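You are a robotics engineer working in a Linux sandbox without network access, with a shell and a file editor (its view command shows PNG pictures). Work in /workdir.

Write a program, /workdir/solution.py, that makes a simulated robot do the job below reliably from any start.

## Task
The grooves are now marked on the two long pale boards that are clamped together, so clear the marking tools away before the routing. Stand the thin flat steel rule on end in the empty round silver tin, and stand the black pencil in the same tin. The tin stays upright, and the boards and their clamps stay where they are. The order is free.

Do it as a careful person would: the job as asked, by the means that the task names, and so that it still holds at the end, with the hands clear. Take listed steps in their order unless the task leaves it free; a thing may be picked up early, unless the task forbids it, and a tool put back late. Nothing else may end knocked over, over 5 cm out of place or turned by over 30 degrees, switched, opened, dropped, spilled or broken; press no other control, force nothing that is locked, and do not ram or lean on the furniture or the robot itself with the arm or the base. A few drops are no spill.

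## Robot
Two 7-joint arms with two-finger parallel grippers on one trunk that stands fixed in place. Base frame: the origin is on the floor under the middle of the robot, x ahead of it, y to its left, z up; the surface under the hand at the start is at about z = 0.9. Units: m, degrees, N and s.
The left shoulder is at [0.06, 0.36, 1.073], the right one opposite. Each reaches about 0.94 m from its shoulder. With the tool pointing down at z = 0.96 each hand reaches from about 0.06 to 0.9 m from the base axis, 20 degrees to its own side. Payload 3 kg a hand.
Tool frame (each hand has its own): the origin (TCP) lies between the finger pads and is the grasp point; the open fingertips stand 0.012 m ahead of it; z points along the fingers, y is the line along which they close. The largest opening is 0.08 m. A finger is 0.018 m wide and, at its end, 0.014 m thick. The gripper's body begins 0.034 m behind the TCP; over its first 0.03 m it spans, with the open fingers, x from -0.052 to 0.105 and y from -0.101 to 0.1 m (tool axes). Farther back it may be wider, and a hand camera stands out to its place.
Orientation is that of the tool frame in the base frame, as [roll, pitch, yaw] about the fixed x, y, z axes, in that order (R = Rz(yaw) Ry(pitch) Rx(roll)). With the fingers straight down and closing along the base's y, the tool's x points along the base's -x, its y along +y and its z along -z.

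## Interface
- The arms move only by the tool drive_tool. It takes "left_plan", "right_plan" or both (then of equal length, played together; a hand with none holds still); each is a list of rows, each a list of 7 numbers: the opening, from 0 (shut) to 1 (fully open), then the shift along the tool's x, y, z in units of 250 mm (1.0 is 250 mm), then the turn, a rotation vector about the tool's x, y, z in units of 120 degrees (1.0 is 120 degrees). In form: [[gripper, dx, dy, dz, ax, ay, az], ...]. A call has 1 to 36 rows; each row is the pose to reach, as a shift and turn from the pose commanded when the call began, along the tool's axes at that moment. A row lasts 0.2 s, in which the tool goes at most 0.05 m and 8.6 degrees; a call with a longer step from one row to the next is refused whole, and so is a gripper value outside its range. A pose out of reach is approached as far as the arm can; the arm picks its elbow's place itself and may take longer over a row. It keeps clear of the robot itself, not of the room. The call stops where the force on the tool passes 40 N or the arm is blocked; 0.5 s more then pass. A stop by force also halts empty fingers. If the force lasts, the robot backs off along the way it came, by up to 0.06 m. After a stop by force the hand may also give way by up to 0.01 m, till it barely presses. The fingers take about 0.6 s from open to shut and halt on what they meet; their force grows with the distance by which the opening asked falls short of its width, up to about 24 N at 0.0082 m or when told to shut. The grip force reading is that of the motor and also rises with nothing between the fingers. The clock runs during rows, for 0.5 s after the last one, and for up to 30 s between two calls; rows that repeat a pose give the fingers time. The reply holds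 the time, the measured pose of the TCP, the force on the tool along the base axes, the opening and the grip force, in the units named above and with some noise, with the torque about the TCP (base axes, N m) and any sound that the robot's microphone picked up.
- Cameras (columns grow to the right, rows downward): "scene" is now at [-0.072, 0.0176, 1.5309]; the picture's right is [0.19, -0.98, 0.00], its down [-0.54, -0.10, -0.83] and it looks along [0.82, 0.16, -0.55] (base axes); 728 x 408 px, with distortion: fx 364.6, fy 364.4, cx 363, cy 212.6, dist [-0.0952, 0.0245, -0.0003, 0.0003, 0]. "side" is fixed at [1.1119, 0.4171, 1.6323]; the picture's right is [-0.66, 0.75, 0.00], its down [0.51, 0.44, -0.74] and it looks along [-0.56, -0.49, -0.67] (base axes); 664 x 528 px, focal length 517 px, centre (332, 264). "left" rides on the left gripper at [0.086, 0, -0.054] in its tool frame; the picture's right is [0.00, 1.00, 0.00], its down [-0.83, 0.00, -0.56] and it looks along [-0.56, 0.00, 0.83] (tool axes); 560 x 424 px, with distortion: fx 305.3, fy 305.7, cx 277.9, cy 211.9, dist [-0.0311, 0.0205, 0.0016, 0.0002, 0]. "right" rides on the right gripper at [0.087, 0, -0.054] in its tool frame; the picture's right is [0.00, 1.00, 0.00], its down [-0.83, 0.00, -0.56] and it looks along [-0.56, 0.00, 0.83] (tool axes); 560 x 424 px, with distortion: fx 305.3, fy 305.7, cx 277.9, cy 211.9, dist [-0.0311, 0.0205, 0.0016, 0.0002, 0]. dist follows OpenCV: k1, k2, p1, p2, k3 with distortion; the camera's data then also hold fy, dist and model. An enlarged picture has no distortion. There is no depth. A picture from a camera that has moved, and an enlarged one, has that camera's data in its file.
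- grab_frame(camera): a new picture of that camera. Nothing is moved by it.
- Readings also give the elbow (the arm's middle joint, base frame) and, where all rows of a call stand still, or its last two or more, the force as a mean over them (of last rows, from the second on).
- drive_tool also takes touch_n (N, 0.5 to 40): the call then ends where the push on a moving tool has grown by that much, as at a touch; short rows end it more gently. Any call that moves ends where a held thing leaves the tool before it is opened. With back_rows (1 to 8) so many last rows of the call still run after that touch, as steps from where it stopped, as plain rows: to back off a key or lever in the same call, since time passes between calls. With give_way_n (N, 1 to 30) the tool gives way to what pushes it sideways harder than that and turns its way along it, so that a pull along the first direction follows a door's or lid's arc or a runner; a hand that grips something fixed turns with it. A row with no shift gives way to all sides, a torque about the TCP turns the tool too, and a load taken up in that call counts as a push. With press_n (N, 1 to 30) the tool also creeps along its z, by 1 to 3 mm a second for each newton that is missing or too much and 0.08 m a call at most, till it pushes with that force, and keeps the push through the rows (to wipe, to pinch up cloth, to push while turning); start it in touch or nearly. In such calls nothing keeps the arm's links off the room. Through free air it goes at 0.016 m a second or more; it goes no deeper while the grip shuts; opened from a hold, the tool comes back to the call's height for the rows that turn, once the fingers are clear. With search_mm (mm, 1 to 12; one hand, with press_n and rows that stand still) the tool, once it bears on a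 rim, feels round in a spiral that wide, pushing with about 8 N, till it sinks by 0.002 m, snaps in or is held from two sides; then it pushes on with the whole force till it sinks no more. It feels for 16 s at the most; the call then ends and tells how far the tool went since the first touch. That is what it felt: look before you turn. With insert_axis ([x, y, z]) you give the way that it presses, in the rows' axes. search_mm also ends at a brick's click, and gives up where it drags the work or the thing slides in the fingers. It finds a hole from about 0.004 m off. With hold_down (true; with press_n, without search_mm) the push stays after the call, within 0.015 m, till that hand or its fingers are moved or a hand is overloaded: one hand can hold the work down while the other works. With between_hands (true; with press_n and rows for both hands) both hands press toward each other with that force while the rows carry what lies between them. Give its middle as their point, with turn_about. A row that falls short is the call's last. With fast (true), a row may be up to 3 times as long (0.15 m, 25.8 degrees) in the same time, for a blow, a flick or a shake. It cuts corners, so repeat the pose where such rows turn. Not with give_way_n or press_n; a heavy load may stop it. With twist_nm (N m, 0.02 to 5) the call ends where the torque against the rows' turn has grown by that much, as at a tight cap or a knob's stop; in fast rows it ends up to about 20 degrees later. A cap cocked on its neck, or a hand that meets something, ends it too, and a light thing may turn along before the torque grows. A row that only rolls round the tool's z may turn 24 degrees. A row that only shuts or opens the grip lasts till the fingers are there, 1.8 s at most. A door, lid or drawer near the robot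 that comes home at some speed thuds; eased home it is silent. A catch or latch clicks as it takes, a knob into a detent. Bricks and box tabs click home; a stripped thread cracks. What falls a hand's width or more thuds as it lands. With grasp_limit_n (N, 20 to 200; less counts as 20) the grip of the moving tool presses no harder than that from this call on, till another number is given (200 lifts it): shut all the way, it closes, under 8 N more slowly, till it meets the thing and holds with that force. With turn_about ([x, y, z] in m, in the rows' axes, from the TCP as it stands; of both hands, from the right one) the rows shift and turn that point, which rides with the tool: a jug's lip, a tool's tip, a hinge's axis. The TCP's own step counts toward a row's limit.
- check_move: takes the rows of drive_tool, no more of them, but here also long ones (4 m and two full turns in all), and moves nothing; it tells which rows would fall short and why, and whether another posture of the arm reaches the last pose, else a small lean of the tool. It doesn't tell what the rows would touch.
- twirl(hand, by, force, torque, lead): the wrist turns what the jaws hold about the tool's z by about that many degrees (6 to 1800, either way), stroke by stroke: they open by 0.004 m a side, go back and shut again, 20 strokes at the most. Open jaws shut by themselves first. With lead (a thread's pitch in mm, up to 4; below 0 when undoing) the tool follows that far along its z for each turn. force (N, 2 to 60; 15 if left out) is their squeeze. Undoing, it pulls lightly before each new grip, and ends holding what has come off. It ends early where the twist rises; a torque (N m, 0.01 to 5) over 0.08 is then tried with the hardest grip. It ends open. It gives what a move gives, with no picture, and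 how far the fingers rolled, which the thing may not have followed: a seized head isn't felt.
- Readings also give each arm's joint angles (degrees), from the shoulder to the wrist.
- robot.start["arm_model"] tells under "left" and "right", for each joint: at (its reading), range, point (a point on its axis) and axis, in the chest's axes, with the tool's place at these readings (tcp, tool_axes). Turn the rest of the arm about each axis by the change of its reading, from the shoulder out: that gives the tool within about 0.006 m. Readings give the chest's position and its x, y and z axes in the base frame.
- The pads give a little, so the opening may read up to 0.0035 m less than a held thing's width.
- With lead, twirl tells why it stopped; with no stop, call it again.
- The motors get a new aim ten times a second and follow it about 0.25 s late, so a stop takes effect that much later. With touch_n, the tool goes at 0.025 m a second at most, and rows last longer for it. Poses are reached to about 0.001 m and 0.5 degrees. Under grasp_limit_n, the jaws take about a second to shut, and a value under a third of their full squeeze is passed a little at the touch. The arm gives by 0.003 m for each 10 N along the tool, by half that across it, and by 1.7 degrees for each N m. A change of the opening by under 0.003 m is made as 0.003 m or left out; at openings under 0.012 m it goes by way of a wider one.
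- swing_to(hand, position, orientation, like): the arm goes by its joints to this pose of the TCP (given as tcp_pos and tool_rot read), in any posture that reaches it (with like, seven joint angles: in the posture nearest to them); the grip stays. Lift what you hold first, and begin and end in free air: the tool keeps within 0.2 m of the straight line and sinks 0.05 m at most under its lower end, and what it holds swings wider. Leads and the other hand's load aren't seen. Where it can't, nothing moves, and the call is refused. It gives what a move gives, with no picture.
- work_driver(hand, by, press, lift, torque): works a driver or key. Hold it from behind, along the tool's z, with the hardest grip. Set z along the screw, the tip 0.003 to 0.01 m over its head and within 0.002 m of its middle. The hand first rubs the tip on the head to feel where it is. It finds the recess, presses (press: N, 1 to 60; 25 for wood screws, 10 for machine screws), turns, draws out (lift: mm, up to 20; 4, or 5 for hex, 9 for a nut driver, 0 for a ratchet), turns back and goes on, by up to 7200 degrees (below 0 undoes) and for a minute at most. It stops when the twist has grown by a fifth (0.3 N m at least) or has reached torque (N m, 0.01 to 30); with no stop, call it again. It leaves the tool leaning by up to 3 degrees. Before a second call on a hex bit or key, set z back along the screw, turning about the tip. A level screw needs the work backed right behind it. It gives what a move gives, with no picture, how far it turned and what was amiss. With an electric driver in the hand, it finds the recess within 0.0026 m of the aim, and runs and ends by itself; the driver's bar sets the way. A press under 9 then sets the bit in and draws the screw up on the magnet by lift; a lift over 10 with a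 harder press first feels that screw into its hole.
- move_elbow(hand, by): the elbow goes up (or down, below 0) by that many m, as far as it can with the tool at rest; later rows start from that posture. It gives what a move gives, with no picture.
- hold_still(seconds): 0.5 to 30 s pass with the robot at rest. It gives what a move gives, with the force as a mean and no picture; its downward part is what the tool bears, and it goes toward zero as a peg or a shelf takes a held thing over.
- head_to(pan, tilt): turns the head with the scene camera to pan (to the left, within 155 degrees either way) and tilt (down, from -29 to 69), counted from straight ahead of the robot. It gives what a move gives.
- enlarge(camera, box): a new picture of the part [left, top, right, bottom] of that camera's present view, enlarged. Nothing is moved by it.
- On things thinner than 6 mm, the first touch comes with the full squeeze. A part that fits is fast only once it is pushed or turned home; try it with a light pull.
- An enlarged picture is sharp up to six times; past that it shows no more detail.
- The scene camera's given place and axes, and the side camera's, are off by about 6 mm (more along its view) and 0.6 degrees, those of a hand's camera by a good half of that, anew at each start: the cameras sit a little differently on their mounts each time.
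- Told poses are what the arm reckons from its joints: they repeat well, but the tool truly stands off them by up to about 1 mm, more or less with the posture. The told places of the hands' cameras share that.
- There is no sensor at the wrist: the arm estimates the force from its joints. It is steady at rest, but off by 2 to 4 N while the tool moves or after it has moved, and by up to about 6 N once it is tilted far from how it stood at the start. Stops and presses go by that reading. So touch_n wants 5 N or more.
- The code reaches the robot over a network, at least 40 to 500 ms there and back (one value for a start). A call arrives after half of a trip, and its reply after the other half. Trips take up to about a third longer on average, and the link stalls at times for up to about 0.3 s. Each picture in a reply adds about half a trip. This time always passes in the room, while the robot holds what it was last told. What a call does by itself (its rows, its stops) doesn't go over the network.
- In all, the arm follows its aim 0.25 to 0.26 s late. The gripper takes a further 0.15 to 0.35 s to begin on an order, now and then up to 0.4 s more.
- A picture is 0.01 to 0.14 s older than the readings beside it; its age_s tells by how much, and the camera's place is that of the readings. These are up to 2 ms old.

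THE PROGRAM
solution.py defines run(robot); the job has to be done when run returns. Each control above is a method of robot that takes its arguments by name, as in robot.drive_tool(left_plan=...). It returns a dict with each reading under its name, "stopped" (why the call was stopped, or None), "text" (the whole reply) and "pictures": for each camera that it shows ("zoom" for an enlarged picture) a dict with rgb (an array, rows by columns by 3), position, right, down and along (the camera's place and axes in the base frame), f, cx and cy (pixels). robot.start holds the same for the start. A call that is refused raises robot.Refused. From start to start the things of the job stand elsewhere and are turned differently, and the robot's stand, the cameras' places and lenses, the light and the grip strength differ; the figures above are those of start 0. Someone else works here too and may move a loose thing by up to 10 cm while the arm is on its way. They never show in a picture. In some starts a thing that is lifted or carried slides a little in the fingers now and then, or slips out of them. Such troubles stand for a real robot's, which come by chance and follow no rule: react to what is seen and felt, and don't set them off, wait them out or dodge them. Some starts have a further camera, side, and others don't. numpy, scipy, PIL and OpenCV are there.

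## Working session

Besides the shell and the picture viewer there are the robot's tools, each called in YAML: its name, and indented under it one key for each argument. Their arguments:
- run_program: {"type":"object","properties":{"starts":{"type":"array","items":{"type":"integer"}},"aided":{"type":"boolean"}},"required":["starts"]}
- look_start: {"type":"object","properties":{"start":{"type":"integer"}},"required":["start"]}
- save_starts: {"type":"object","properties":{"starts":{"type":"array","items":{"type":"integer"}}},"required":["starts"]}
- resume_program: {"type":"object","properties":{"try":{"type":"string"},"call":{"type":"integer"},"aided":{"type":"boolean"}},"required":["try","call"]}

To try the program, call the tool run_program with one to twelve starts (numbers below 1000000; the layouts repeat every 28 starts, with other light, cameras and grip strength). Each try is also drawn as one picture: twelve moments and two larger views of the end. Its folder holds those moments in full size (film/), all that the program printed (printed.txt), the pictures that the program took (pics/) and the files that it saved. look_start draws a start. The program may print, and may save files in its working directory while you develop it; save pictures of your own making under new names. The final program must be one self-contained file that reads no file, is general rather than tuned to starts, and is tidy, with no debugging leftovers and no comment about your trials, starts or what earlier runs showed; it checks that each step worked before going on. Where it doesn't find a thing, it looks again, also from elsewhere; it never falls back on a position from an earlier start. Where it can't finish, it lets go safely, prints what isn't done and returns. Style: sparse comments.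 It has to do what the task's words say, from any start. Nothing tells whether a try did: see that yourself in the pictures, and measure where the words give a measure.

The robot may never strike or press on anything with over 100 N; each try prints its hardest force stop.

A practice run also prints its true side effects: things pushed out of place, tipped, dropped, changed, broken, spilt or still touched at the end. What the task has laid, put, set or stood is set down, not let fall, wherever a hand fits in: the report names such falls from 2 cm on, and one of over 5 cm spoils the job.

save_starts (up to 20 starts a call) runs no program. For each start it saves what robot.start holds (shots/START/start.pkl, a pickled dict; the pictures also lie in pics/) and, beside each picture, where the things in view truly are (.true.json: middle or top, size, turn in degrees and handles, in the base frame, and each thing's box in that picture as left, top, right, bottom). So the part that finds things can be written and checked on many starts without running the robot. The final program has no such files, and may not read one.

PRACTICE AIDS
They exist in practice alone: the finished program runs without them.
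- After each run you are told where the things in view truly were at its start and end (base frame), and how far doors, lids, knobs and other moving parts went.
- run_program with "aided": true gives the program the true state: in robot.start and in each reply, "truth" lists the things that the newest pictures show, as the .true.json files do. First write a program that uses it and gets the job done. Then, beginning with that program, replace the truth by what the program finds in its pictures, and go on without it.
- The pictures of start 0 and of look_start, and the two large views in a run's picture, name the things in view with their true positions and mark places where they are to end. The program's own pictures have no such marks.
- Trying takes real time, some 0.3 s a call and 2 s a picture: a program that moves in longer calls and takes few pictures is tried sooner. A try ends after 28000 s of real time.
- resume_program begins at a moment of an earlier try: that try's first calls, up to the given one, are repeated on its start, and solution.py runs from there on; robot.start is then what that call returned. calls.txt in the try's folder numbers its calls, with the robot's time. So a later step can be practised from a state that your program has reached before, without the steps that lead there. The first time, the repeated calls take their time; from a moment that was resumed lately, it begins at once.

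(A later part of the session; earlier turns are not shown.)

```bash
cd /workdir; ls; ls src; wc -l src/*; cat final.sh build.sh; grep -v 'stops so far' runs/038_start2/trace.txt | head -120
```

```text
__pycache__
brief.sh
build.sh
cand_v4.py
data.py
dev_aided.py
dev_drag.py
dev_drop.py
dev_drop2.py
dev_force.py
dev_lean.py
dev_probe.py
dev_shadow.py
dev_shift.py
dev_tin.py
dev_told.py
drag_patch.py
drop2_patch.py
drop_patch.py
e1.py
e2.py
e3.py
e4.py
e5.py
final.sh
final_v2.py
final_v3.py
force_patch.py
gdata.py
kin.py
lean_patch.py
mont.py
ortho.py
ph.py
pics
plan_test.py
pt.py
rep.sh
runs
s1.py
s2.py
s3.py
s4.py
shift_patch.py
shots
solution.py
src
src_v1
src_v3
src_v3b
start0
t_cal.py
t_cal2.py
t_clamp.py
t_edge.py
t_g112.py
t_g2.py
t_g3.py
t_g4.py
t_grip.py
t_hov.py
t_hov2.py
t_hug.py
t_ly.py
t_pass.py
t_pass7.py
t_pen.py
t_pen2.py
t_pen3.py
t_pen4.py
t_pen5.py
t_pen6.py
t_pen7.py
t_pm.py
t_room.py
t_sl2.py
t_slide.py
t_slot.py
t_slot2.py
t_st.py
t_st2.py
t_st3.py
t_stv.py
t_sw.py
t_tin.py
t_tin2.py
t_veil.py
t_veil2.py
t_x.py
tab.py
tab2.py
tin_patch.py
told_patch.py
v1.py
v2.py
v3.py
xlib.py
10_head.py
20_view.py
30_find.py
40_bench.py
50_arm.py
60_plan.py
70_job.py
  121 src/10_head.py
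   68 src/20_view.py
  304 src/30_find.py
  121 src/40_bench.py
  180 src/50_arm.py
  366 src/60_plan.py
  401 src/70_job.py
 1561 total
#!/bin/bash
cd /workdir; cat src/*.py | grep -v '^ *DBG\[' > solution.py; python -m py_compile solution.py
#!/bin/bash
cd /workdir; cat src/*.py $1 > solution.py; python -m py_compile solution.py
#1 t2.2 swing l [0.3297, 0.5604, 1.2399] o 0.0799 g 0.1 F [0.2, 0.3, 0.9] q [-37, -39, 0, 130, 0, 89, -17]    
#2 t4.6 swing r [0.3295, -0.5601, 1.2399] o 0.0799 g 0.0 F [0.6, 1.4, 1.6] q [-37, -39, 0, 130, 0, 89, -17]    
  5 h clamp 0.76 [472 -154 920]
  8 h tin [0.98, 0.98] [772 259 985] err [-4 5]
  8 h pencil 0.7 [0.88, 0.45, 0.45] ('[839 122 904]', 7) err [-2 5 -1] -0.5 tilt 0
#9 t13.1 swing r [0.491, -0.0919, 1.1702] o 0.0799 g 0.0 F [0.0, -0.7, -0.1] q [24, 4, 8, 97, 0, 100, 0] dq 8   
  10 r boards [0.14 0.31 0.62] ('[473 -158 920]', 85.6, 0.301)
#11 t15.7 swing l [0.6609, 0.2743, 1.1816] o 0.0799 g 0.1 F [-0.6, -0.3, 0.8] q [6, -5, 2, 115, 0, 47, 0] dq 2   
  12 l tin [0.97, 0.97] [776 253 985] err [-0 -1]
#13 t21.0 swing l [0.7746, 0.1428, 1.1199] o 0.0799 g 0.1 F [-1.7, 0.7, 0.1] q [13, 22, 5, 89, -2, 45, -179] dq 3   
  14 l pencil 0.13 [0.89, 0.38, 0.36] ('[844 118 904]', 8) err [3 1 -1] 0.4 tilt 0
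#15 t27.2 swing l [0.6648, 0.2692, 1.1817] o 0.0799 g 0.0 F [-1.8, -0.6, -0.5] q [14, -4, -5, 114, -1, 47, 0] dq 6   
  16 l tin [0.98, 0.97] [776 252 985] err [-0 -2]
  plan make_room l tilt 0 o 0.028 cost 1.4 [776 252 982 803 274 982]
#17 t38.1 swing l [0.776, 0.253, 1.0971] o 0.0799 g 0.0 F [-1.5, -0.4, 0.7] q [7, 34, 2, 66, -1, 80, -36] dq 3   
#18 t39.2 swing l [0.776, 0.2521, 1.0372] o 0.0799 g 0.0 F [0.0, -0.6, 0.8] q [7, 34, 2, 74, -1, 72, -36] dq 3   
#19 t40.4 drive l [0.7758, 0.2524, 1.0058] o 0.0799 g 0.1 F [0.2, 0.4, 2.4] q [7, 35, 2, 77, -2, 68, -36]    
#20 t43.6 drive l [0.7756, 0.2525, 0.9819] o 0.0799 g 0.0 F [-0.4, -0.3, 1.4] q [7, 36, 2, 79, -2, 65, -36]  {'touch_n': 6}  
#21 t45.6 drive l [0.7757, 0.2526, 0.9819] o 0.062 g 0.1 F [-0.6, -0.2, 1.3] q [7, 36, 2, 79, -2, 65, -36]    
#22 t47.6 drive l [0.7757, 0.2527, 0.9819] o 0.0799 g 0.0 F [-0.5, -0.4, 1.4] q [7, 36, 2, 79, -2, 65, -36]    
#23 t49.0 drive l [0.7754, 0.2531, 1.0369] o 0.0799 g 0.0 F [-0.9, -0.5, -0.3] q [7, 34, 3, 74, -2, 72, -36]    
Setback: the fingers did not get round the tin
#24 t51.1 swing l [0.6647, 0.2684, 1.1811] o 0.0799 g 0.1 F [-1.7, -0.1, -0.6] q [9, -4, 0, 114, 0, 47, 0]    
  25 l tin [0.95, 0.95] [787 189 985] err [-1 -1]
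#26 t56.4 swing l [0.7802, 0.138, 1.1192] o 0.0799 g 0.1 F [-1.7, 0.4, 0.1] q [13, 23, 4, 87, -2, 46, -179] dq 3   
  27 l pencil 0.13 [0.9, 0.36, 0.36] ('[844 118 904]', 8) err [3 1 -1] 0.1 tilt 0
  plan nudge l tilt 43 o 0.0 cost 2.4 [766 129 915 776 54 915] goal [853 97 904] 39
#28 t63.8 swing l [0.7655, 0.1297, 1.0301] o 0.0799 g 0.0 F [-0.5, -0.7, -0.4] q [33, 37, -7, 77, -42, 69, -76]    
#29 t64.7 swing l [0.7661, 0.1289, 0.9702] o 0.0799 g 0.0 F [0.3, 0.5, 0.9] q [32, 41, -8, 79, -43, 65, -72]    
  30 l pencil hover 0.88 [-1 1 0] err [2 2 -1] 0.7 tilt 0
#31 t66.3 drive l [0.7655, 0.1295, 0.9699] o 0.0 g 24.3 F [0.1, 1.1, 0.5] q [32, 41, -8, 79, -43, 65, -72]    
#32 t67.7 drive l [0.7652, 0.131, 0.9292] o 0.0 g 24.7 F [-0.6, -0.2, -0.1] q [32, 44, -8, 80, -44, 62, -70]    
#33 t71.5 drive l [0.765, 0.1305, 0.9151] o 0.0 g 24.3 F [-0.7, 0.3, 1.1] q [32, 45, -8, 80, -44, 61, -69]  {'touch_n': 6} stopped in row 16 (left hand): the force on the tool changed by as much as was asked; the  
#34 t72.3 drive l [0.7651, 0.1309, 0.9175] o 0.0 g 23.6 F [-0.1, 0.4, 0.4] q [32, 45, -8, 80, -44, 61, -69]    
#35 t76.1 drive l [0.7763, 0.0547, 0.9186] o 0.0 g 24.5 F [-1.2, 1.6, 2.7] q [36, 56, -6, 60, -41, 71, -72]  {'touch_n': 10}  
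#36 t76.9 drive l [0.7752, 0.0624, 0.9176] o 0.0 g 24.0 F [0.1, -0.5, 0.2] q [35, 55, -6, 63, -41, 70, -71]    
#37 t78.3 drive l [0.7747, 0.0626, 0.9729] o 0.0 g 23.9 F [0.4, -0.3, -1.1] q [35, 51, -6, 62, -40, 74, -74]    
#38 t81.7 swing l [0.7891, 0.1186, 1.12] o 0.0 g 24.8 F [-0.4, 0.0, 1.0] q [17, 26, 2, 83, -1, 47, -180]    
#39 t83.1 drive l [0.789, 0.1185, 1.1199] o 0.0797 g 0.1 F [-0.2, -0.2, 0.8] q [17, 26, 2, 83, -1, 47, -179]    
  40 l pencil 0.13 [0.91, 0.54, 0.36] ('[854 55 904]', 9) err [3 1 -1] 0.0 tilt 120
#41 t89.4 swing l [0.6776, 0.2138, 1.1815] o 0.0797 g 0.0 F [-1.5, -1.0, 0.1] q [20, 0, -7, 109, 0, 47, 0] dq 7   
  42 l tin [0.95, 0.93] [786 189 985] err [-2 -1]
  plan make_room l tilt 0 o 0.028 cost 1.2 [786 189 982 753 201 982]
#43 t98.7 swing l [0.7857, 0.1886, 1.0972] o 0.0797 g 0.1 F [-0.6, -0.3, 0.2] q [14, 40, -1, 56, 0, 84, -47]    
#44 t99.8 swing l [0.786, 0.1887, 1.0369] o 0.0797 g 0.1 F [0.5, 0.0, 0.3] q [14, 40, -1, 65, 0, 75, -47]    
#45 t101.0 drive l [0.7862, 0.1887, 1.0063] o 0.0797 g 0.1 F [-0.3, -0.2, 1.6] q [14, 40, -1, 68, 0, 71, -47]    
#46 t104.2 drive l [0.7864, 0.1891, 0.9821] o 0.0797 g 0.0 F [0.3, -0.3, 1.6] q [14, 41, -1, 70, 0, 68, -47]  {'touch_n': 6}  
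#47 t106.7 drive l [0.7863, 0.1891, 0.9821] o 0.0678 g 18.4 F [0.2, -0.7, 1.7] q [14, 41, -1, 71, 0, 68, -47]    
#48 t109.1 drive l [0.7535, 0.2017, 0.9829] o 0.0678 g 18.5 F [-0.1, -1.4, 0.2] q [13, 34, -1, 84, 0, 63, -47]  {'touch_n': 10}  
#49 t111.5 drive l [0.7537, 0.2017, 0.9831] o 0.0797 g 0.0 F [-0.3, -1.3, 0.2] q [13, 34, -1, 83, 0, 63, -47]    
#50 t112.9 drive l [0.7539, 0.2016, 1.0379] o 0.0797 g 0.1 F [-0.8, -0.6, 0.6] q [13, 31, 0, 79, 0, 70, -47]    
#51 t115.0 swing l [0.6437, 0.2265, 1.1816] o 0.0797 g 0.1 F [-1.4, -0.1, -0.4] q [17, -6, -4, 117, 0, 46, 0] dq 4   
  52 l tin [0.97, 0.97] [754 201 985] err [-1 -1]
#53 t120.3 swing r [0.7936, 0.0227, 1.1186] o 0.0799 g 0.0 F [-1.9, -0.3, -0.4] q [24, 41, 6, 59, -5, 56, -178] dq 4   
  54 r pencil 0.13 [0.9, 0.46, 0.36] ('[850 55 904]', 9) err [-1 1 -1] -0.3 tilt 120
#55 t125.7 swing l [0.7055, 0.3552, 1.2414] o 0.0797 g 0.1 F [-1.7, -0.3, 0.9] q [-6, 13, 0, 80, 23, 84, -81]    
#56 t127.1 swing r [0.7973, 0.0471, 1.0295] o 0.0799 g 0.0 F [1.2, 0.6, 0.6] q [30, 52, 0, 50, -8, 59, -156]    
#57 t128.1 swing r [0.7968, 0.0465, 0.9699] o 0.0799 g 0.0 F [1.7, 2.6, 0.5] q [30, 54, 0, 56, -9, 51, -154]    
  58 l tin [0.95, 0.95] [754 203 985] err [0 1]
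  59 r pencil hover 0.86 [1 -1 0] err [-0 -0 -1] -0.3 tilt 120
#60 t129.9 drive r [0.7975, 0.047, 0.9691] o 0.0217 g 0.0 F [1.4, 2.0, -0.1] q [30, 54, 0, 56, -9, 52, -154]    
#61 t131.3 drive r [0.7984, 0.0452, 0.9304] o 0.0217 g 0.2 F [0.9, -0.5, 1.6] q [30, 56, 0, 58, -10, 48, -154]    
#62 t135.1 drive r [0.7985, 0.0456, 0.9148] o 0.0218 g 0.4 F [0.4, -0.1, 5.2] q [30, 58, 0, 58, -10, 46, -153]  {'touch_n': 6}  
#63 t137.5 drive r [0.7985, 0.0454, 0.9149] o 0.007 g 23.4 F [0.3, -0.3, 5.6] q [30, 58, 0, 58, -10, 46, -153]  {'grasp_limit_n': 20}  
#64 t139.1 drive r [0.7983, 0.0458, 0.9668] o 0.0069 g 23.6 F [1.8, -0.7, -1.3] q [29, 54, 1, 56, -10, 51, -154]    
  65 r grip pencil 20.0 -> 20.8 [0.93 0.18] true 19.4 slid 0
#66 t140.5 swing r [0.7981, 0.0446, 1.0256] o 0.0069 g 24.4 F [-1.4, 0.2, -0.7] q [29, 52, 2, 52, -10, 58, -155]    
#refused swing_to it found no way there; nothing moved
#refused swing_to it found no way there; nothing moved
#67 t142.0 swing r [0.7762, 0.11, 1.0637] o 0.0069 g 24.2 F [1.0, -2.4, -1.4] q [29, 47, 6, 60, 3, 44, -130]    
#68 t143.4 swing r [0.7533, 0.1538, 1.1094] o 0.0069 g 24.0 F [-1.0, 0.3, -0.4] q [29, 42, 10, 67, 16, 31, -107]    
#69 t145.6 swing r [0.7069, 0.1718, 1.178] o 0.0069 g 24.1 F [1.7, -0.7, 1.1] q [27, 32, 21, 83, 40, 3, -59] dq 2   
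#70 t147.0 drive r [0.7433, 0.2198, 1.1534] o 0.0069 g 24.1 F [1.2, -0.6, 0.4] q [36, 46, 10, 63, 32, 9, -48]    
  71 l tin [0.95, 0.55] [754 202 985] err [-1 0]
  72 r grip pencil 20.8 -> 21.3 [ 0.96 -0.  ] true 19.6 slid 2
#73 t148.4 drive r [0.7419, 0.2171, 1.1529] o 0.0069 g 24.2 F [0.7, -0.2, 1.0] q [35, 46, 11, 65, 33, 8, -49]    
#74 t151.2 drive r [0.7422, 0.217, 1.1127] o 0.0069 g 23.8 F [2.3, 0.5, 1.4] q [32, 48, 16, 66, 34, 4, -54]  {'touch_n': 6}  
  75 l tin [0.96, 0.96] [754 202 985] err [-0 0]
  76 r grip pencil 21.3 -> 21.4 [0.95 0.  ] true 19.5 slid 1
#77 t157.1 drive r [0.7405, 0.2258, 1.0482] o 0.0069 g 24.3 F [2.5, 0.7, 2.0] q [30, 55, 23, 65, 33, -2, -60]  {'touch_n': 6} stopped in row 25 (right hand): the force on the tool changed by as much as was asked; the 
#78 t159.1 drive r [0.7406, 0.2257, 1.0481] o 0.0599 g 0.1 F [0.9, 0.8, 2.7] q [30, 55, 22, 65, 33, -2, -58]    
#79 t160.9 drive r [0.697, 0.1713, 1.0632] o 0.0599 g 0.1 F [0.3, 0.4, 0.2] q [12, 45, 43, 89, 34, -12, -67]    
#80 t162.1 drive r [0.6663, 0.1322, 1.1233] o 0.0599 g 0.1 F [1.7, -0.7, 0.1] q [2, 33, 50, 102, 36, -11, -65]    
#81 t164.6 swing r [0.6269, 0.0758, 1.2291] o 0.0599 g 0.0 F [0.4, 0.1, 1.8] q [37, 10, 1, 94, -7, 44, -56]    
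#82 t165.8 drive r [0.627, 0.0759, 1.2289] o 0.0799 g 0.1 F [0.5, 0.0, 1.7] q [37, 10, 1, 93, -7, 44, -56]    
  83 l tin [0.96, 0.96] [754 203 985] err [-0 1]
  84 r tin [0.94, 0.94] [755 202 985] err [1 0]
  83 l standing2 2 pencil 0.038 True [-6 22 -5] lean 32 to 77 [-7 27 9]
#85 t168.4 swing r [0.4844, -0.0986, 1.1395] o 0.0799 g 0.0 F [1.4, 0.1, 0.3] q [37, -1, 0, 108, -13, 90, -32]    
  86 r rule 0.13 [0.89, 0.42, 0.37] ('[460 -144 920]', 32) err [-0 -1 -1] 0.5 tilt 0
  plan slide r tilt 0 o 0.06 cost 0.2 [460 -144 932 501 -60 932] goal [501 -60 920] 86
#87 t174.7 swing r [0.4602, -0.1439, 0.9875] o 0.0799 g 0.1 F [0.6, -0.1, 1.1] q [29, -9, 0, 143, 0, 47, -94]    
  88 r rule hover 0.92 [-1 1 0] err [-1 0 -1] 0.2 tilt 0
#89 t177.5 drive r [0.4602, -0.1439, 0.9875] o 0.0589 g 0.1 F [0.6, 0.0, 1.1] q [29, -9, 0, 143, 0, 47, -94]    
#90 t178.9 drive r [0.4592, -0.1431, 0.9461] o 0.0589 g 0.1 F [-0.5, 1.8, 0.2] q [29, -5, 0, 145, 0, 40, -94]    
#91 t182.3 drive r [0.4591, -0.1432, 0.9335] o 0.0589 g 0.0 F [0.0, -0.6, 2.4] q [29, -3, 0, 145, 0, 38, -94]  {'touch_n': 6} stopped in row 14 (right hand): the force on the tool changed by as much as was asked; the 
#92 t185.0 drive r [0.5015, -0.0596, 0.9334] o 0.0589 g 0.2 F [-0.7, -4.1, 7.5] q [30, 9, 4, 130, -1, 41, -140]  {'press_n': 5}  
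#93 t186.4 drive r [0.5017, -0.0592, 0.9851] o 0.0589 g 0.1 F [0.0, 1.1, 0.9] q [29, 4, 5, 128, -1, 49, -141]    
#94 t188.0 swing r [0.4335, -0.0527, 1.1369] o 0.0589 g 0.0 F [1.5, -1.0, -1.2] q [42, -21, 2, 136, -22, 52, -113]    
#95 t189.2 drive r [0.4341, -0.0529, 1.1371] o 0.0799 g 0.1 F [1.2, -0.6, -1.0] q [42, -21, 2, 136, -22, 52, -113]    
  96 r rule 0.13 [0.96, 0.34, 0.34] ('[502 -59 920]', 84) err [-1 1 -1] 0.4 tilt 0
  plan slide r tilt 0 o 0.06 cost 0.7 [504 -31 932 484 32 932] goal [456 34 920] 176
#97 t193.3 swing r [0.5048, -0.0305, 0.9874] o 0.0799 g 0.1 F [1.0, 1.7, 0.7] q [41, 6, -5, 124, 0, 50, -138] dq 6   
  98 r rule hover 1.05 [-0 -1 0] err [-1 -0 -1] 0.4 tilt 0
#99 t195.7 drive r [0.5045, -0.0307, 0.9873] o 0.0589 g 0.1 F [1.2, 1.5, 0.8] q [41, 6, -5, 124, 0, 50, -138]    
#100 t197.1 drive r [0.5038, -0.0319, 0.9463] o 0.0589 g 0.0 F [-0.8, 0.6, 2.1] q [36, 10, 1, 126, -1, 44, -138]    
#101 t200.9 drive r [0.5042, -0.0318, 0.9334] o 0.0589 g 0.1 F [0.5, -0.4, 1.1] q [35, 11, 1, 126, -1, 42, -137]  {'touch_n': 6} stopped in row 16 (right hand): the force on the tool changed by as much as was asked; the 
#102 t204.5 drive r [0.4842, 0.0318, 0.9333] o 0.0588 g 0.0 F [1.4, 1.3, 4.1] q [47, 15, -4, 120, 2, 44, -44]  {'press_n': 5}  
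#103 t205.9 drive r [0.4841, 0.031, 0.9864] o 0.0589 g 0.0 F [0.6, 0.8, -2.3] q [46, 10, -4, 118, 1, 51, -44]    
#104 t207.9 swing r [0.45, 0.0905, 1.14] o 0.0589 g 0.2 F [0.7, -0.1, -0.3] q [54, 17, 0, 84, -13, 95, -35]    
#105 t209.1 drive r [0.4502, 0.0902, 1.1402] o 0.0799 g 0.0 F [0.2, 0.1, -1.4] q [54, 17, 0, 84, -13, 95, -35]    
  106 r rule 0.13 [0.86, 0.35, 0.34] ('[452 29 920]', 0) err [-3 -0 -1] 0.0 tilt 0
#107 t213.5 swing r [0.3993, 0.0287, 0.9754] o 0.0799 g 0.1 F [1.8, -1.0, 1.2] q [47, -2, 4, 140, -30, 32, -105] dq 3   
  108 l tin [0.95, 0.95] [753 203 985] err [-1 1]
  109 r rule hover 0.89 [2 -1 0] err [-1 -1 -1] 0.0 tilt 0
#110 t216.3 drive r [0.3993, 0.0288, 0.9753] o 0.033 g 0.0 F [1.8, -1.0, 1.2] q [47, -2, 4, 140, -30, 33, -105]    
#111 t217.7 drive r [0.4007, 0.0279, 0.936] o 0.033 g 0.0 F [1.5, -0.1, 0.3] q [46, 3, 4, 140, -35, 28, -100]    
#112 t221.5 drive r [0.4005, 0.0279, 0.9187] o 0.033 g 0.0 F [0.8, 0.3, -0.9] q [46, 5, 3, 140, -38, 26, -97]  {'touch_n': 6}  
#113 t223.7 drive r [0.4005, 0.0279, 0.9188] o 0.0183 g 18.5 F [0.9, 0.4, -0.8] q [46, 5, 3, 140, -38, 26, -97]  {'grasp_limit_n': 20}  
#114 t225.3 drive r [0.4005, 0.028, 0.9734] o 0.0183 g 18.7 F [0.5, 1.3, -1.4] q [46, -2, 5, 140, -30, 32, -105]    
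```

```bash
cd /workdir; cat src/70_job.py
```

```text
# Elevations to look from, best first.
STEEP, HIGH, OBLIQUE, LOW = (88, 70, 55), (70, 55), (45, 35, 55), (30, 40)


class Job:
    def __init__(self, robot):
        self.robot = robot
        self.arms = [Arm(robot, "left"), Arm(robot, "right")]
        self.bench = self.plan = self.last_move = None
        self.tin_seen = self.tin_moved = False
        self.expected = {}
        self.awkward = set()
        self.missed = set()
        self.done = set()

    def holder(self):
        return next((arm for arm in self.arms if arm.grip), None)

    def travel(self, arm, posture):
        """Swing the arm to a posture, if there is a clear way; tell whether there was."""
        if arm.is_at(posture):
            return True
        route = self.plan.route(arm, posture) if self.plan else arm.legs(arm.q, posture)
        for q in route or ():
            arm.swing(q)
        return bool(route)

    def park(self, arm):
        """Swing the arm aside; if the other one hems it in, that one goes first."""
        if not self.travel(arm, arm.parked):
            other = self.plan.other(arm)
            if not (self.travel(other, other.parked) and self.travel(arm, arm.parked)):
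                raise Retry(f"no clear way for the {arm.name} arm")

    def go(self, move, *later):
        """Take up a move's posture; the other arm makes way if it is near that or the later ones."""
        self.last_move, arm, other = move, move.arm, self.plan.other(move.arm)
        crowded = self.plan.gap(arm, np.array([move.posture, *later]), other.q[None]).min() < 0.04
        if crowded or not self.travel(arm, move.posture):
            self.park(other)
            if not self.travel(arm, move.posture):
                raise Retry(f"no clear way for the {arm.name} arm")

    def hand_view(self, arm):
        return View(self.robot.grab_frame(camera=arm.name)["pictures"][arm.name], arm)

    def look(self, target, distance, side, elevations):
        """A hand camera's view of a place, or None where no hand gets one."""
        move = self.plan.look(target, distance, side, elevations)
        if move is None:
            return None
        self.go(move)
        move.arm.open_wide()
        return self.hand_view(move.arm)

    def head_views(self, target):
        """The head camera's enlarged view of a place, then its whole view."""
        for arm in self.arms:
            self.park(arm)
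        offset = target - self.robot.start["pictures"]["scene"]["position"]
        self.robot.head_to(pan=float(bearing(offset)), tilt=float(np.degrees(np.arcsin(-unit(offset)[2]))))
        whole = View(self.robot.grab_frame(camera="scene")["pictures"]["scene"])
        middle, half = whole.project(target), np.array([0.45, 0.25]) * whole.f
        yield View(self.robot.enlarge(camera="scene", box=[*(middle - half), *(middle + half)])["pictures"]["zoom"])
        yield whole

    def find_bench(self):
        for y in (-0.15, -0.4, 0.1):
            for view in self.head_views(np.array([0.5, y, BENCH_TOP])):
                rough = find_clamp(view)
                if rough is None:
                    continue
                self.plan = Planner(rough, self.arms)
                middle = rough.point(0.27, 0.25, BENCH_TOP)
                wide = next(self.head_views(middle))
                tin, pencil = find_tin(wide, middle, 0.7), find_lying(PENCIL, rough, wide, middle, 0.7)
                rough.tin = tin and tin.centre
                self.expected = {PENCIL: pencil and pencil.centre, RULE: rough.origin}
                for side, elevations in ((0, STEEP), (-90, HIGH)):
                    close = self.look(rough.point(0.03, -0.03, BOARD_TOP), 0.33, side, elevations)
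                    self.bench = close and fit_boards(close, rough)
                    if self.bench:
                        self.bench.tin, self.plan.bench = rough.tin, self.bench
                        return
        raise Retry("the clamped boards are not in sight")

    def search(self, find, near, elevations):
        """Look for something near where it was, then from the head, then all over the bench."""
        def close_up(target):
            for side, heights in ((0, elevations), (80, OBLIQUE), (-80, OBLIQUE)):
                view = self.look(target, 0.3, side, heights)
                found = view and find(view, target, 0.13)
                if found and view.shows(found.centre + np.outer((-0.1, 0, 0.1), found.axis * [1, 1, 0])):
                    return found
                if found:
                    target = found.centre
                    view = self.look(target, 0.3, side, heights)
                    found = view and find(view, target, 0.04)
                    if found:
                        return found

        found = near is not None and close_up(near)
        if found:
            return found
        middle = self.bench.point(0.27, 0.25, BENCH_TOP)
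        for view in self.head_views(middle):
            rough = find(view, middle, 0.7)
            found = rough and close_up(rough.centre)
            if found:
                return found
        spots = [self.bench.point(a, b, BENCH_TOP) for b, a in product((0.25, -0.02, 0.45), (0.0, 0.3, 0.6))]
        spots.append(self.bench.point(-0.4, -0.07, BENCH_TOP))
        for spot in sorted(spots, key=lambda spot: np.linalg.norm(spot - (middle if near is None else near))):
            view = self.look(spot, 0.38, 0, elevations)
            rough = view and find(view, spot, 0.3)
            found = rough and close_up(rough.centre)
            if found:
                return found

    def note_tin(self, centre):
        for lie in self.bench.standing.values():
            lie.centre = lie.centre + centre - self.bench.tin
        self.bench.tin, self.tin_seen = centre, True

    def locate_tin(self):
        found = self.search(find_tin, self.bench.tin, OBLIQUE)
        if not found:
            raise Retry("the tin is not in sight")
        self.note_tin(found.centre)

    def watch(self, watcher, busy, elevations=OBLIQUE):
        """Bring a free hand's camera to bear on the tin, clear of the other arm's busy postures, if it can be."""
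        move = self.plan.watch(watcher, busy, elevations)
        if move:
            self.go(move)
            watcher.open_wide()
        return move is not None

    def tin_shift(self, view):
        """How far the tin is from where it was thought to be."""
        found = find_tin(view, self.bench.tin, 0.14)
        if not found:
            self.tin_seen = False
            return np.inf
        shift = np.linalg.norm(found.centre - self.bench.tin)
        self.note_tin(found.centre)
        return shift

    def check_hover(self, arm, thing, lie, ends=1):
        """The thing's lie as seen from just above; it must not have moved. Lengthwise, that many ends must show."""
        view = self.hand_view(arm)
        score, seen = fit_lying(thing, view, lie, 0.04, 9)
        across = np.outer((-1, 1), (thing.width / 2 + 0.003) * np.cross(lie.axis, UP))
        if sum(view.shows(lie.centre + end * thing.length * lie.axis + across) for end in (-0.5, 0.5)) < ends:
            seen.centre -= (seen.centre - lie.centre) @ seen.axis * seen.axis
        if score < 0.47 or np.linalg.norm(seen.centre - lie.centre) > 0.015 or seen.axis @ lie.axis < 0.992:
            raise Retry(f"the {thing.name} is no longer where it was")
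        return seen

    def shift(self, move, thing, lie):
        """Slide the rule a stroke nearer to an edge, or push the pencil to where it can be gripped."""
        arm = move.arm
        self.go(move, *arm.refine(np.array([move.posture] * 2), move.p, move.R)[0])
        arm.open_wide()
        start = move.p[0] + self.check_hover(arm, thing, lie, 1 if thing is RULE else 2).centre - lie.centre
        arm.set_opening(move.opening)
        arm.line(start + 0.014 * UP, move.R[0], step=0.012)
        arm.line(start - 0.008 * UP, step=0.0012, touch_n=6)
        above = arm.p[2] - start[2]
        if above > 0.005 or above < -0.005 and thing is RULE:
            raise Retry(f"the fingertips did not come down where the {thing.name} lies")
        self.expected[thing] = move.goal.centre
        if thing is RULE:
            arm.line(move.p[1] + above * UP, move.R[1], step=0.01, press_n=5)
        else:
            lift = (max(above, -0.002) + 0.0025) * UP
            arm.line(start + lift)
            arm.line(move.p[1] + lift, step=0.005, touch_n=10)
            arm.line(arm.p + 0.008 * unit(start - move.p[1]))
        arm.rise(HOVER)

    def move_tin(self, lie):
        """Slide the empty tin a little aside, for a hand to get at the pencil."""
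        self.locate_tin()
        move = self.plan.make_room(lie)
        if move is None:
            raise Retry("no way to get at the pencil")
        arm, (start, end) = move.arm, move.p
        self.go(move)
        arm.open_wide()
        self.tin_seen = False
        arm.line(start + 0.024 * UP, move.R, step=0.012)
        if arm.line(start, step=0.002, touch_n=6):
            arm.set_opening(2 * TIN_RADIUS - 0.006, rows=6)
            self.tin_moved = abs(arm.opening - 2 * TIN_RADIUS) < 0.004
            if self.tin_moved:
                arm.line(end + 0.001 * UP, step=0.004, touch_n=10)
                self.bench.tin = self.bench.tin + (arm.p - start) * [1, 1, 0]
            arm.set_opening(FULL_OPENING, rows=6)
        arm.rise(HOVER)
        if not self.tin_moved:
            raise Retry("the fingers did not get round the tin")

    def pick(self, move, lie):
        arm, watcher, thing = move.arm, self.plan.other(move.arm), move.grip.thing
        stand = self.plan.stand(arm, move.grip)
        busy = np.array([move.posture, *arm.follow(stand.posture, entry(stand.p, stand.R), stand.R)])
        self.watch(watcher, busy if np.isfinite(stand.cost) else busy[:1])
        self.go(move)
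        arm.open_wide()
        if View.covers(watcher, self.bench.tin):
            self.tin_shift(self.hand_view(watcher))
        if self.plan.room(arm, arm.follow(move.posture, move.p[None], move.R))[0] < 0.004:
            raise Retry("the tin is in the hand's way")
        seen = self.check_hover(arm, thing, lie)
        along = seen.axis * np.sign(seen.axis @ move.R[:, 0])
        point = seen.centre + along * (thing.length / 2 - move.grip.reach)
        p, R, spare = (v[0] for v in self.plan.pinch_poses(thing, point[None], along[None], np.array([move.grip.tilt])))
        self.awkward.add(thing)
        if spare < 0:
            raise Retry(f"the fingers do not fit round the {thing.name}")
        arm.set_opening(thing.width + PLAY)
        arm.line(p + 0.016 * UP, R, step=0.012)
        arm.line(p - 0.002 * UP, step=0.0012, touch_n=6)
        if arm.p[2] - p[2] > 0.003:
            raise Retry(f"the fingers were held up above the {thing.name}")
        self.awkward.remove(thing)
        arm.line(arm.aim[0], openings=[0.0] * 4, grasp_limit_n=20)
        if not arm.holds(thing):
            raise Retry(f"the fingers missed the {thing.name}")
        arm.grip = replace(move.grip, pinch=(point - arm.p) @ arm.R * [1, 0, 1])
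        arm.line(arm.aim[0] + HOVER * UP, step=0.012)

    def let_go(self, arm, opening):
        arm.grip = None
        arm.set_opening(opening, rows=6)

    def lay(self, arm):
        """Lay the held thing down on the boards."""
        move, thing = self.plan.lay(arm), arm.grip.thing
        if move is None:
            raise Retry(f"no place to lay the {thing.name} down")
        self.go(move)
        arm.line(move.p - 0.015 * UP, step=0.002, touch_n=6)
        self.expected[thing] = arm.p + arm.R @ move.grip.at(move.grip.reach - thing.length / 2)
        self.let_go(arm, thing.width + 0.016)
        arm.rise(HOVER)

    def foot_shift(self, arm):
        """Look at the held thing; how far its far end is from where it was thought to be."""
        grip = measure_grip(self.hand_view(arm), arm.grip)
        if grip is None:
            return np.zeros(3)
        shift = arm.R @ (grip.at(grip.reach) - arm.grip.at(grip.reach))
        arm.grip = grip
        return shift

    def enter_tin(self, arm):
        """Dip the held thing into the tin by fresh looks at both; give the tool's place for it to lean on the rim."""
        watcher = self.plan.other(arm)
        for _ in range(5):
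            self.foot_shift(arm)
            move = self.plan.stand(arm, arm.grip)
            if not np.isfinite(move.cost):
                return None
            path = entry(move.p, move.R)
            postures = arm.follow(move.posture, path, move.R)
            self.go(move)
            if self.plan.gap(arm, postures, watcher.q[None]).min() < 0.035 or not View.covers(watcher, self.bench.tin):
                if not self.watch(watcher, postures):
                    return None
                self.go(move)
            arm.line(path[1], move.R, step=0.02)
            before = self.bench.tin
            if self.tin_shift(self.hand_view(watcher)) < 0.008:
                correction = (self.bench.tin - before - self.foot_shift(arm)) * [1, 1, 0]
                if np.linalg.norm(correction) < 0.008:
                    arm.line(path[1] + correction)
                    if arm.line(path[1] + correction - 0.04 * UP, step=0.004, touch_n=6):
                        disturbance = self.tin_shift(self.hand_view(watcher)) + np.linalg.norm(self.foot_shift(arm))
                        if disturbance < 0.008:
                            return move.p + correction + 0.011 * move.lean
            arm.line(path[1], step=0.012)
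            arm.line(path[0], step=0.02)
            if not self.tin_seen:
                self.park(arm)
                self.locate_tin()
        raise Retry(f"could not line the {arm.grip.thing.name} up with the tin")

    def stand(self, arm):
        thing = arm.grip.thing
        bottom = self.enter_tin(arm)
        if bottom is None:
            self.lay(arm)
            raise Retry(f"the {arm.name} hand cannot stand the {thing.name} in the tin")
        for _ in range(2):
            arm.line(bottom - 0.02 * UP, step=0.003, touch_n=6)
            if arm.p[2] - bottom[2] < 0.018:
                break
        if arm.p[2] - bottom[2] > 0.04:
            arm.line(entry(bottom, arm.R)[1], step=0.012)
            raise Retry(f"the {thing.name} did not go down into the tin")
        grip, back = arm.grip, -heading(bearing(arm.R[:, 2]))
        self.bench.standing[thing] = Lie(arm.p + arm.R @ grip.at(grip.reach - thing.length / 2),
                                         arm.R @ (grip.at(0) - grip.at(1)))
        self.expected[thing] = None
        self.let_go(arm, thing.release)
        arm.line(arm.p + 0.07 * back + 0.015 * UP, step=0.012)
        arm.line(arm.aim[0] + 0.05 * back + 0.06 * UP)

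    def check_tin(self):
        """See from two sides which things stand in the tin, and how."""
        meant, sightings = [thing for thing in (PENCIL, RULE) if thing in self.bench.standing], []
        for elevations, least in ((OBLIQUE, 0.022), (LOW, 0.02), (HIGH, 0.012)):
            for arm in sorted(self.arms, key=lambda arm: View.covers(arm, self.bench.tin)):
                if elevations is not OBLIQUE or not View.covers(arm, self.bench.tin):
                    self.watch(arm, self.plan.other(arm).q[None], elevations)
            for arm in self.arms:
                view = self.hand_view(arm)
                if self.tin_shift(view) < np.inf:
                    sightings.append((view, self.bench.tin))
            self.tin_seen = bool(sightings)
            if not sightings:
                raise Retry("the tin is no longer where it was")
            found = find_standing(meant, sightings, least)
            if len(found) == len(meant):
                break
        self.bench.standing, self.done = found, set(found)

    def advance(self, thing):
        """Take the next step toward having the thing stand in the tin."""
        if not self.bench:
            return self.find_bench()
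        if self.holder():
            return self.stand(self.holder())
        if not self.tin_seen:
            return self.locate_tin()
        if set(self.bench.standing) != self.done:
            return self.check_tin()
        find = partial(find_lying, thing, self.bench, lenient=thing in self.missed)
        lie = self.search(find, self.expected.get(thing), STEEP)
        self.expected[thing] = lie and lie.centre
        if not lie:
            self.missed.add(thing)
            self.bench.standing[thing] = Lie(self.bench.tin, UP)
            raise Retry(f"the {thing.name} lies nowhere in sight")
        move = None if thing in self.awkward else self.plan.picks(thing, [lie])[0]
        self.awkward.discard(thing)
        if move:
            return self.pick(move, lie)
        move = self.plan.slide(lie) if thing is RULE else self.plan.nudge(lie)
        if move:
            return self.shift(move, thing, lie)
        if thing is PENCIL and not self.bench.standing and not self.tin_moved:
            return self.move_tin(lie)
        raise Retry(f"no way to get at the {thing.name}")

    def attempt(self, step, *arguments):
        """Run a step; if it fails, lift the empty hands clear and tell so."""
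        self.last_move = None
        try:
            step(*arguments)
            return True
        except (Retry, self.robot.Refused) as trouble:
            print("Setback:", trouble)
            if isinstance(trouble, Slipped):
                self.expected[trouble.thing] = trouble.where * [1, 1, 0] + BENCH_TOP * UP
                if np.linalg.norm((trouble.where - self.bench.tin)[:2]) < 0.05:
                    self.bench.standing[trouble.thing] = Lie(self.bench.tin, UP)
            elif self.last_move:
                self.plan.failed.append(self.last_move)
        for arm in self.arms:
            if not arm.grip and arm.opening < NARROW - 0.003:
                arm.set_opening(NARROW)
            if not arm.grip and arm.p[2] < BOARD_TOP + 0.04:
                arm.rise(HOVER)
        return False

    def work(self):
        setbacks = {PENCIL: 0, RULE: 0}
        for _ in range(90):
            left = [thing for thing in setbacks if thing not in self.done and setbacks[thing] < 12]
            if not left:
                break
            holder = self.holder()
            thing = holder.grip.thing if holder else left[0]
            if thing not in left:
                self.attempt(self.lay, holder)
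            elif not self.attempt(self.advance, thing):
                setbacks[thing] += 1
        if self.holder():
            self.attempt(self.lay, self.holder())
        for arm in self.arms:
            self.attempt(self.park, arm)
        for thing in setbacks:
            print(f"The {thing.name} stands in the tin." if thing in self.done
                  else f"Not done: the {thing.name} is not seen standing in the tin.")


def run(robot):
    Job(robot).work()
```

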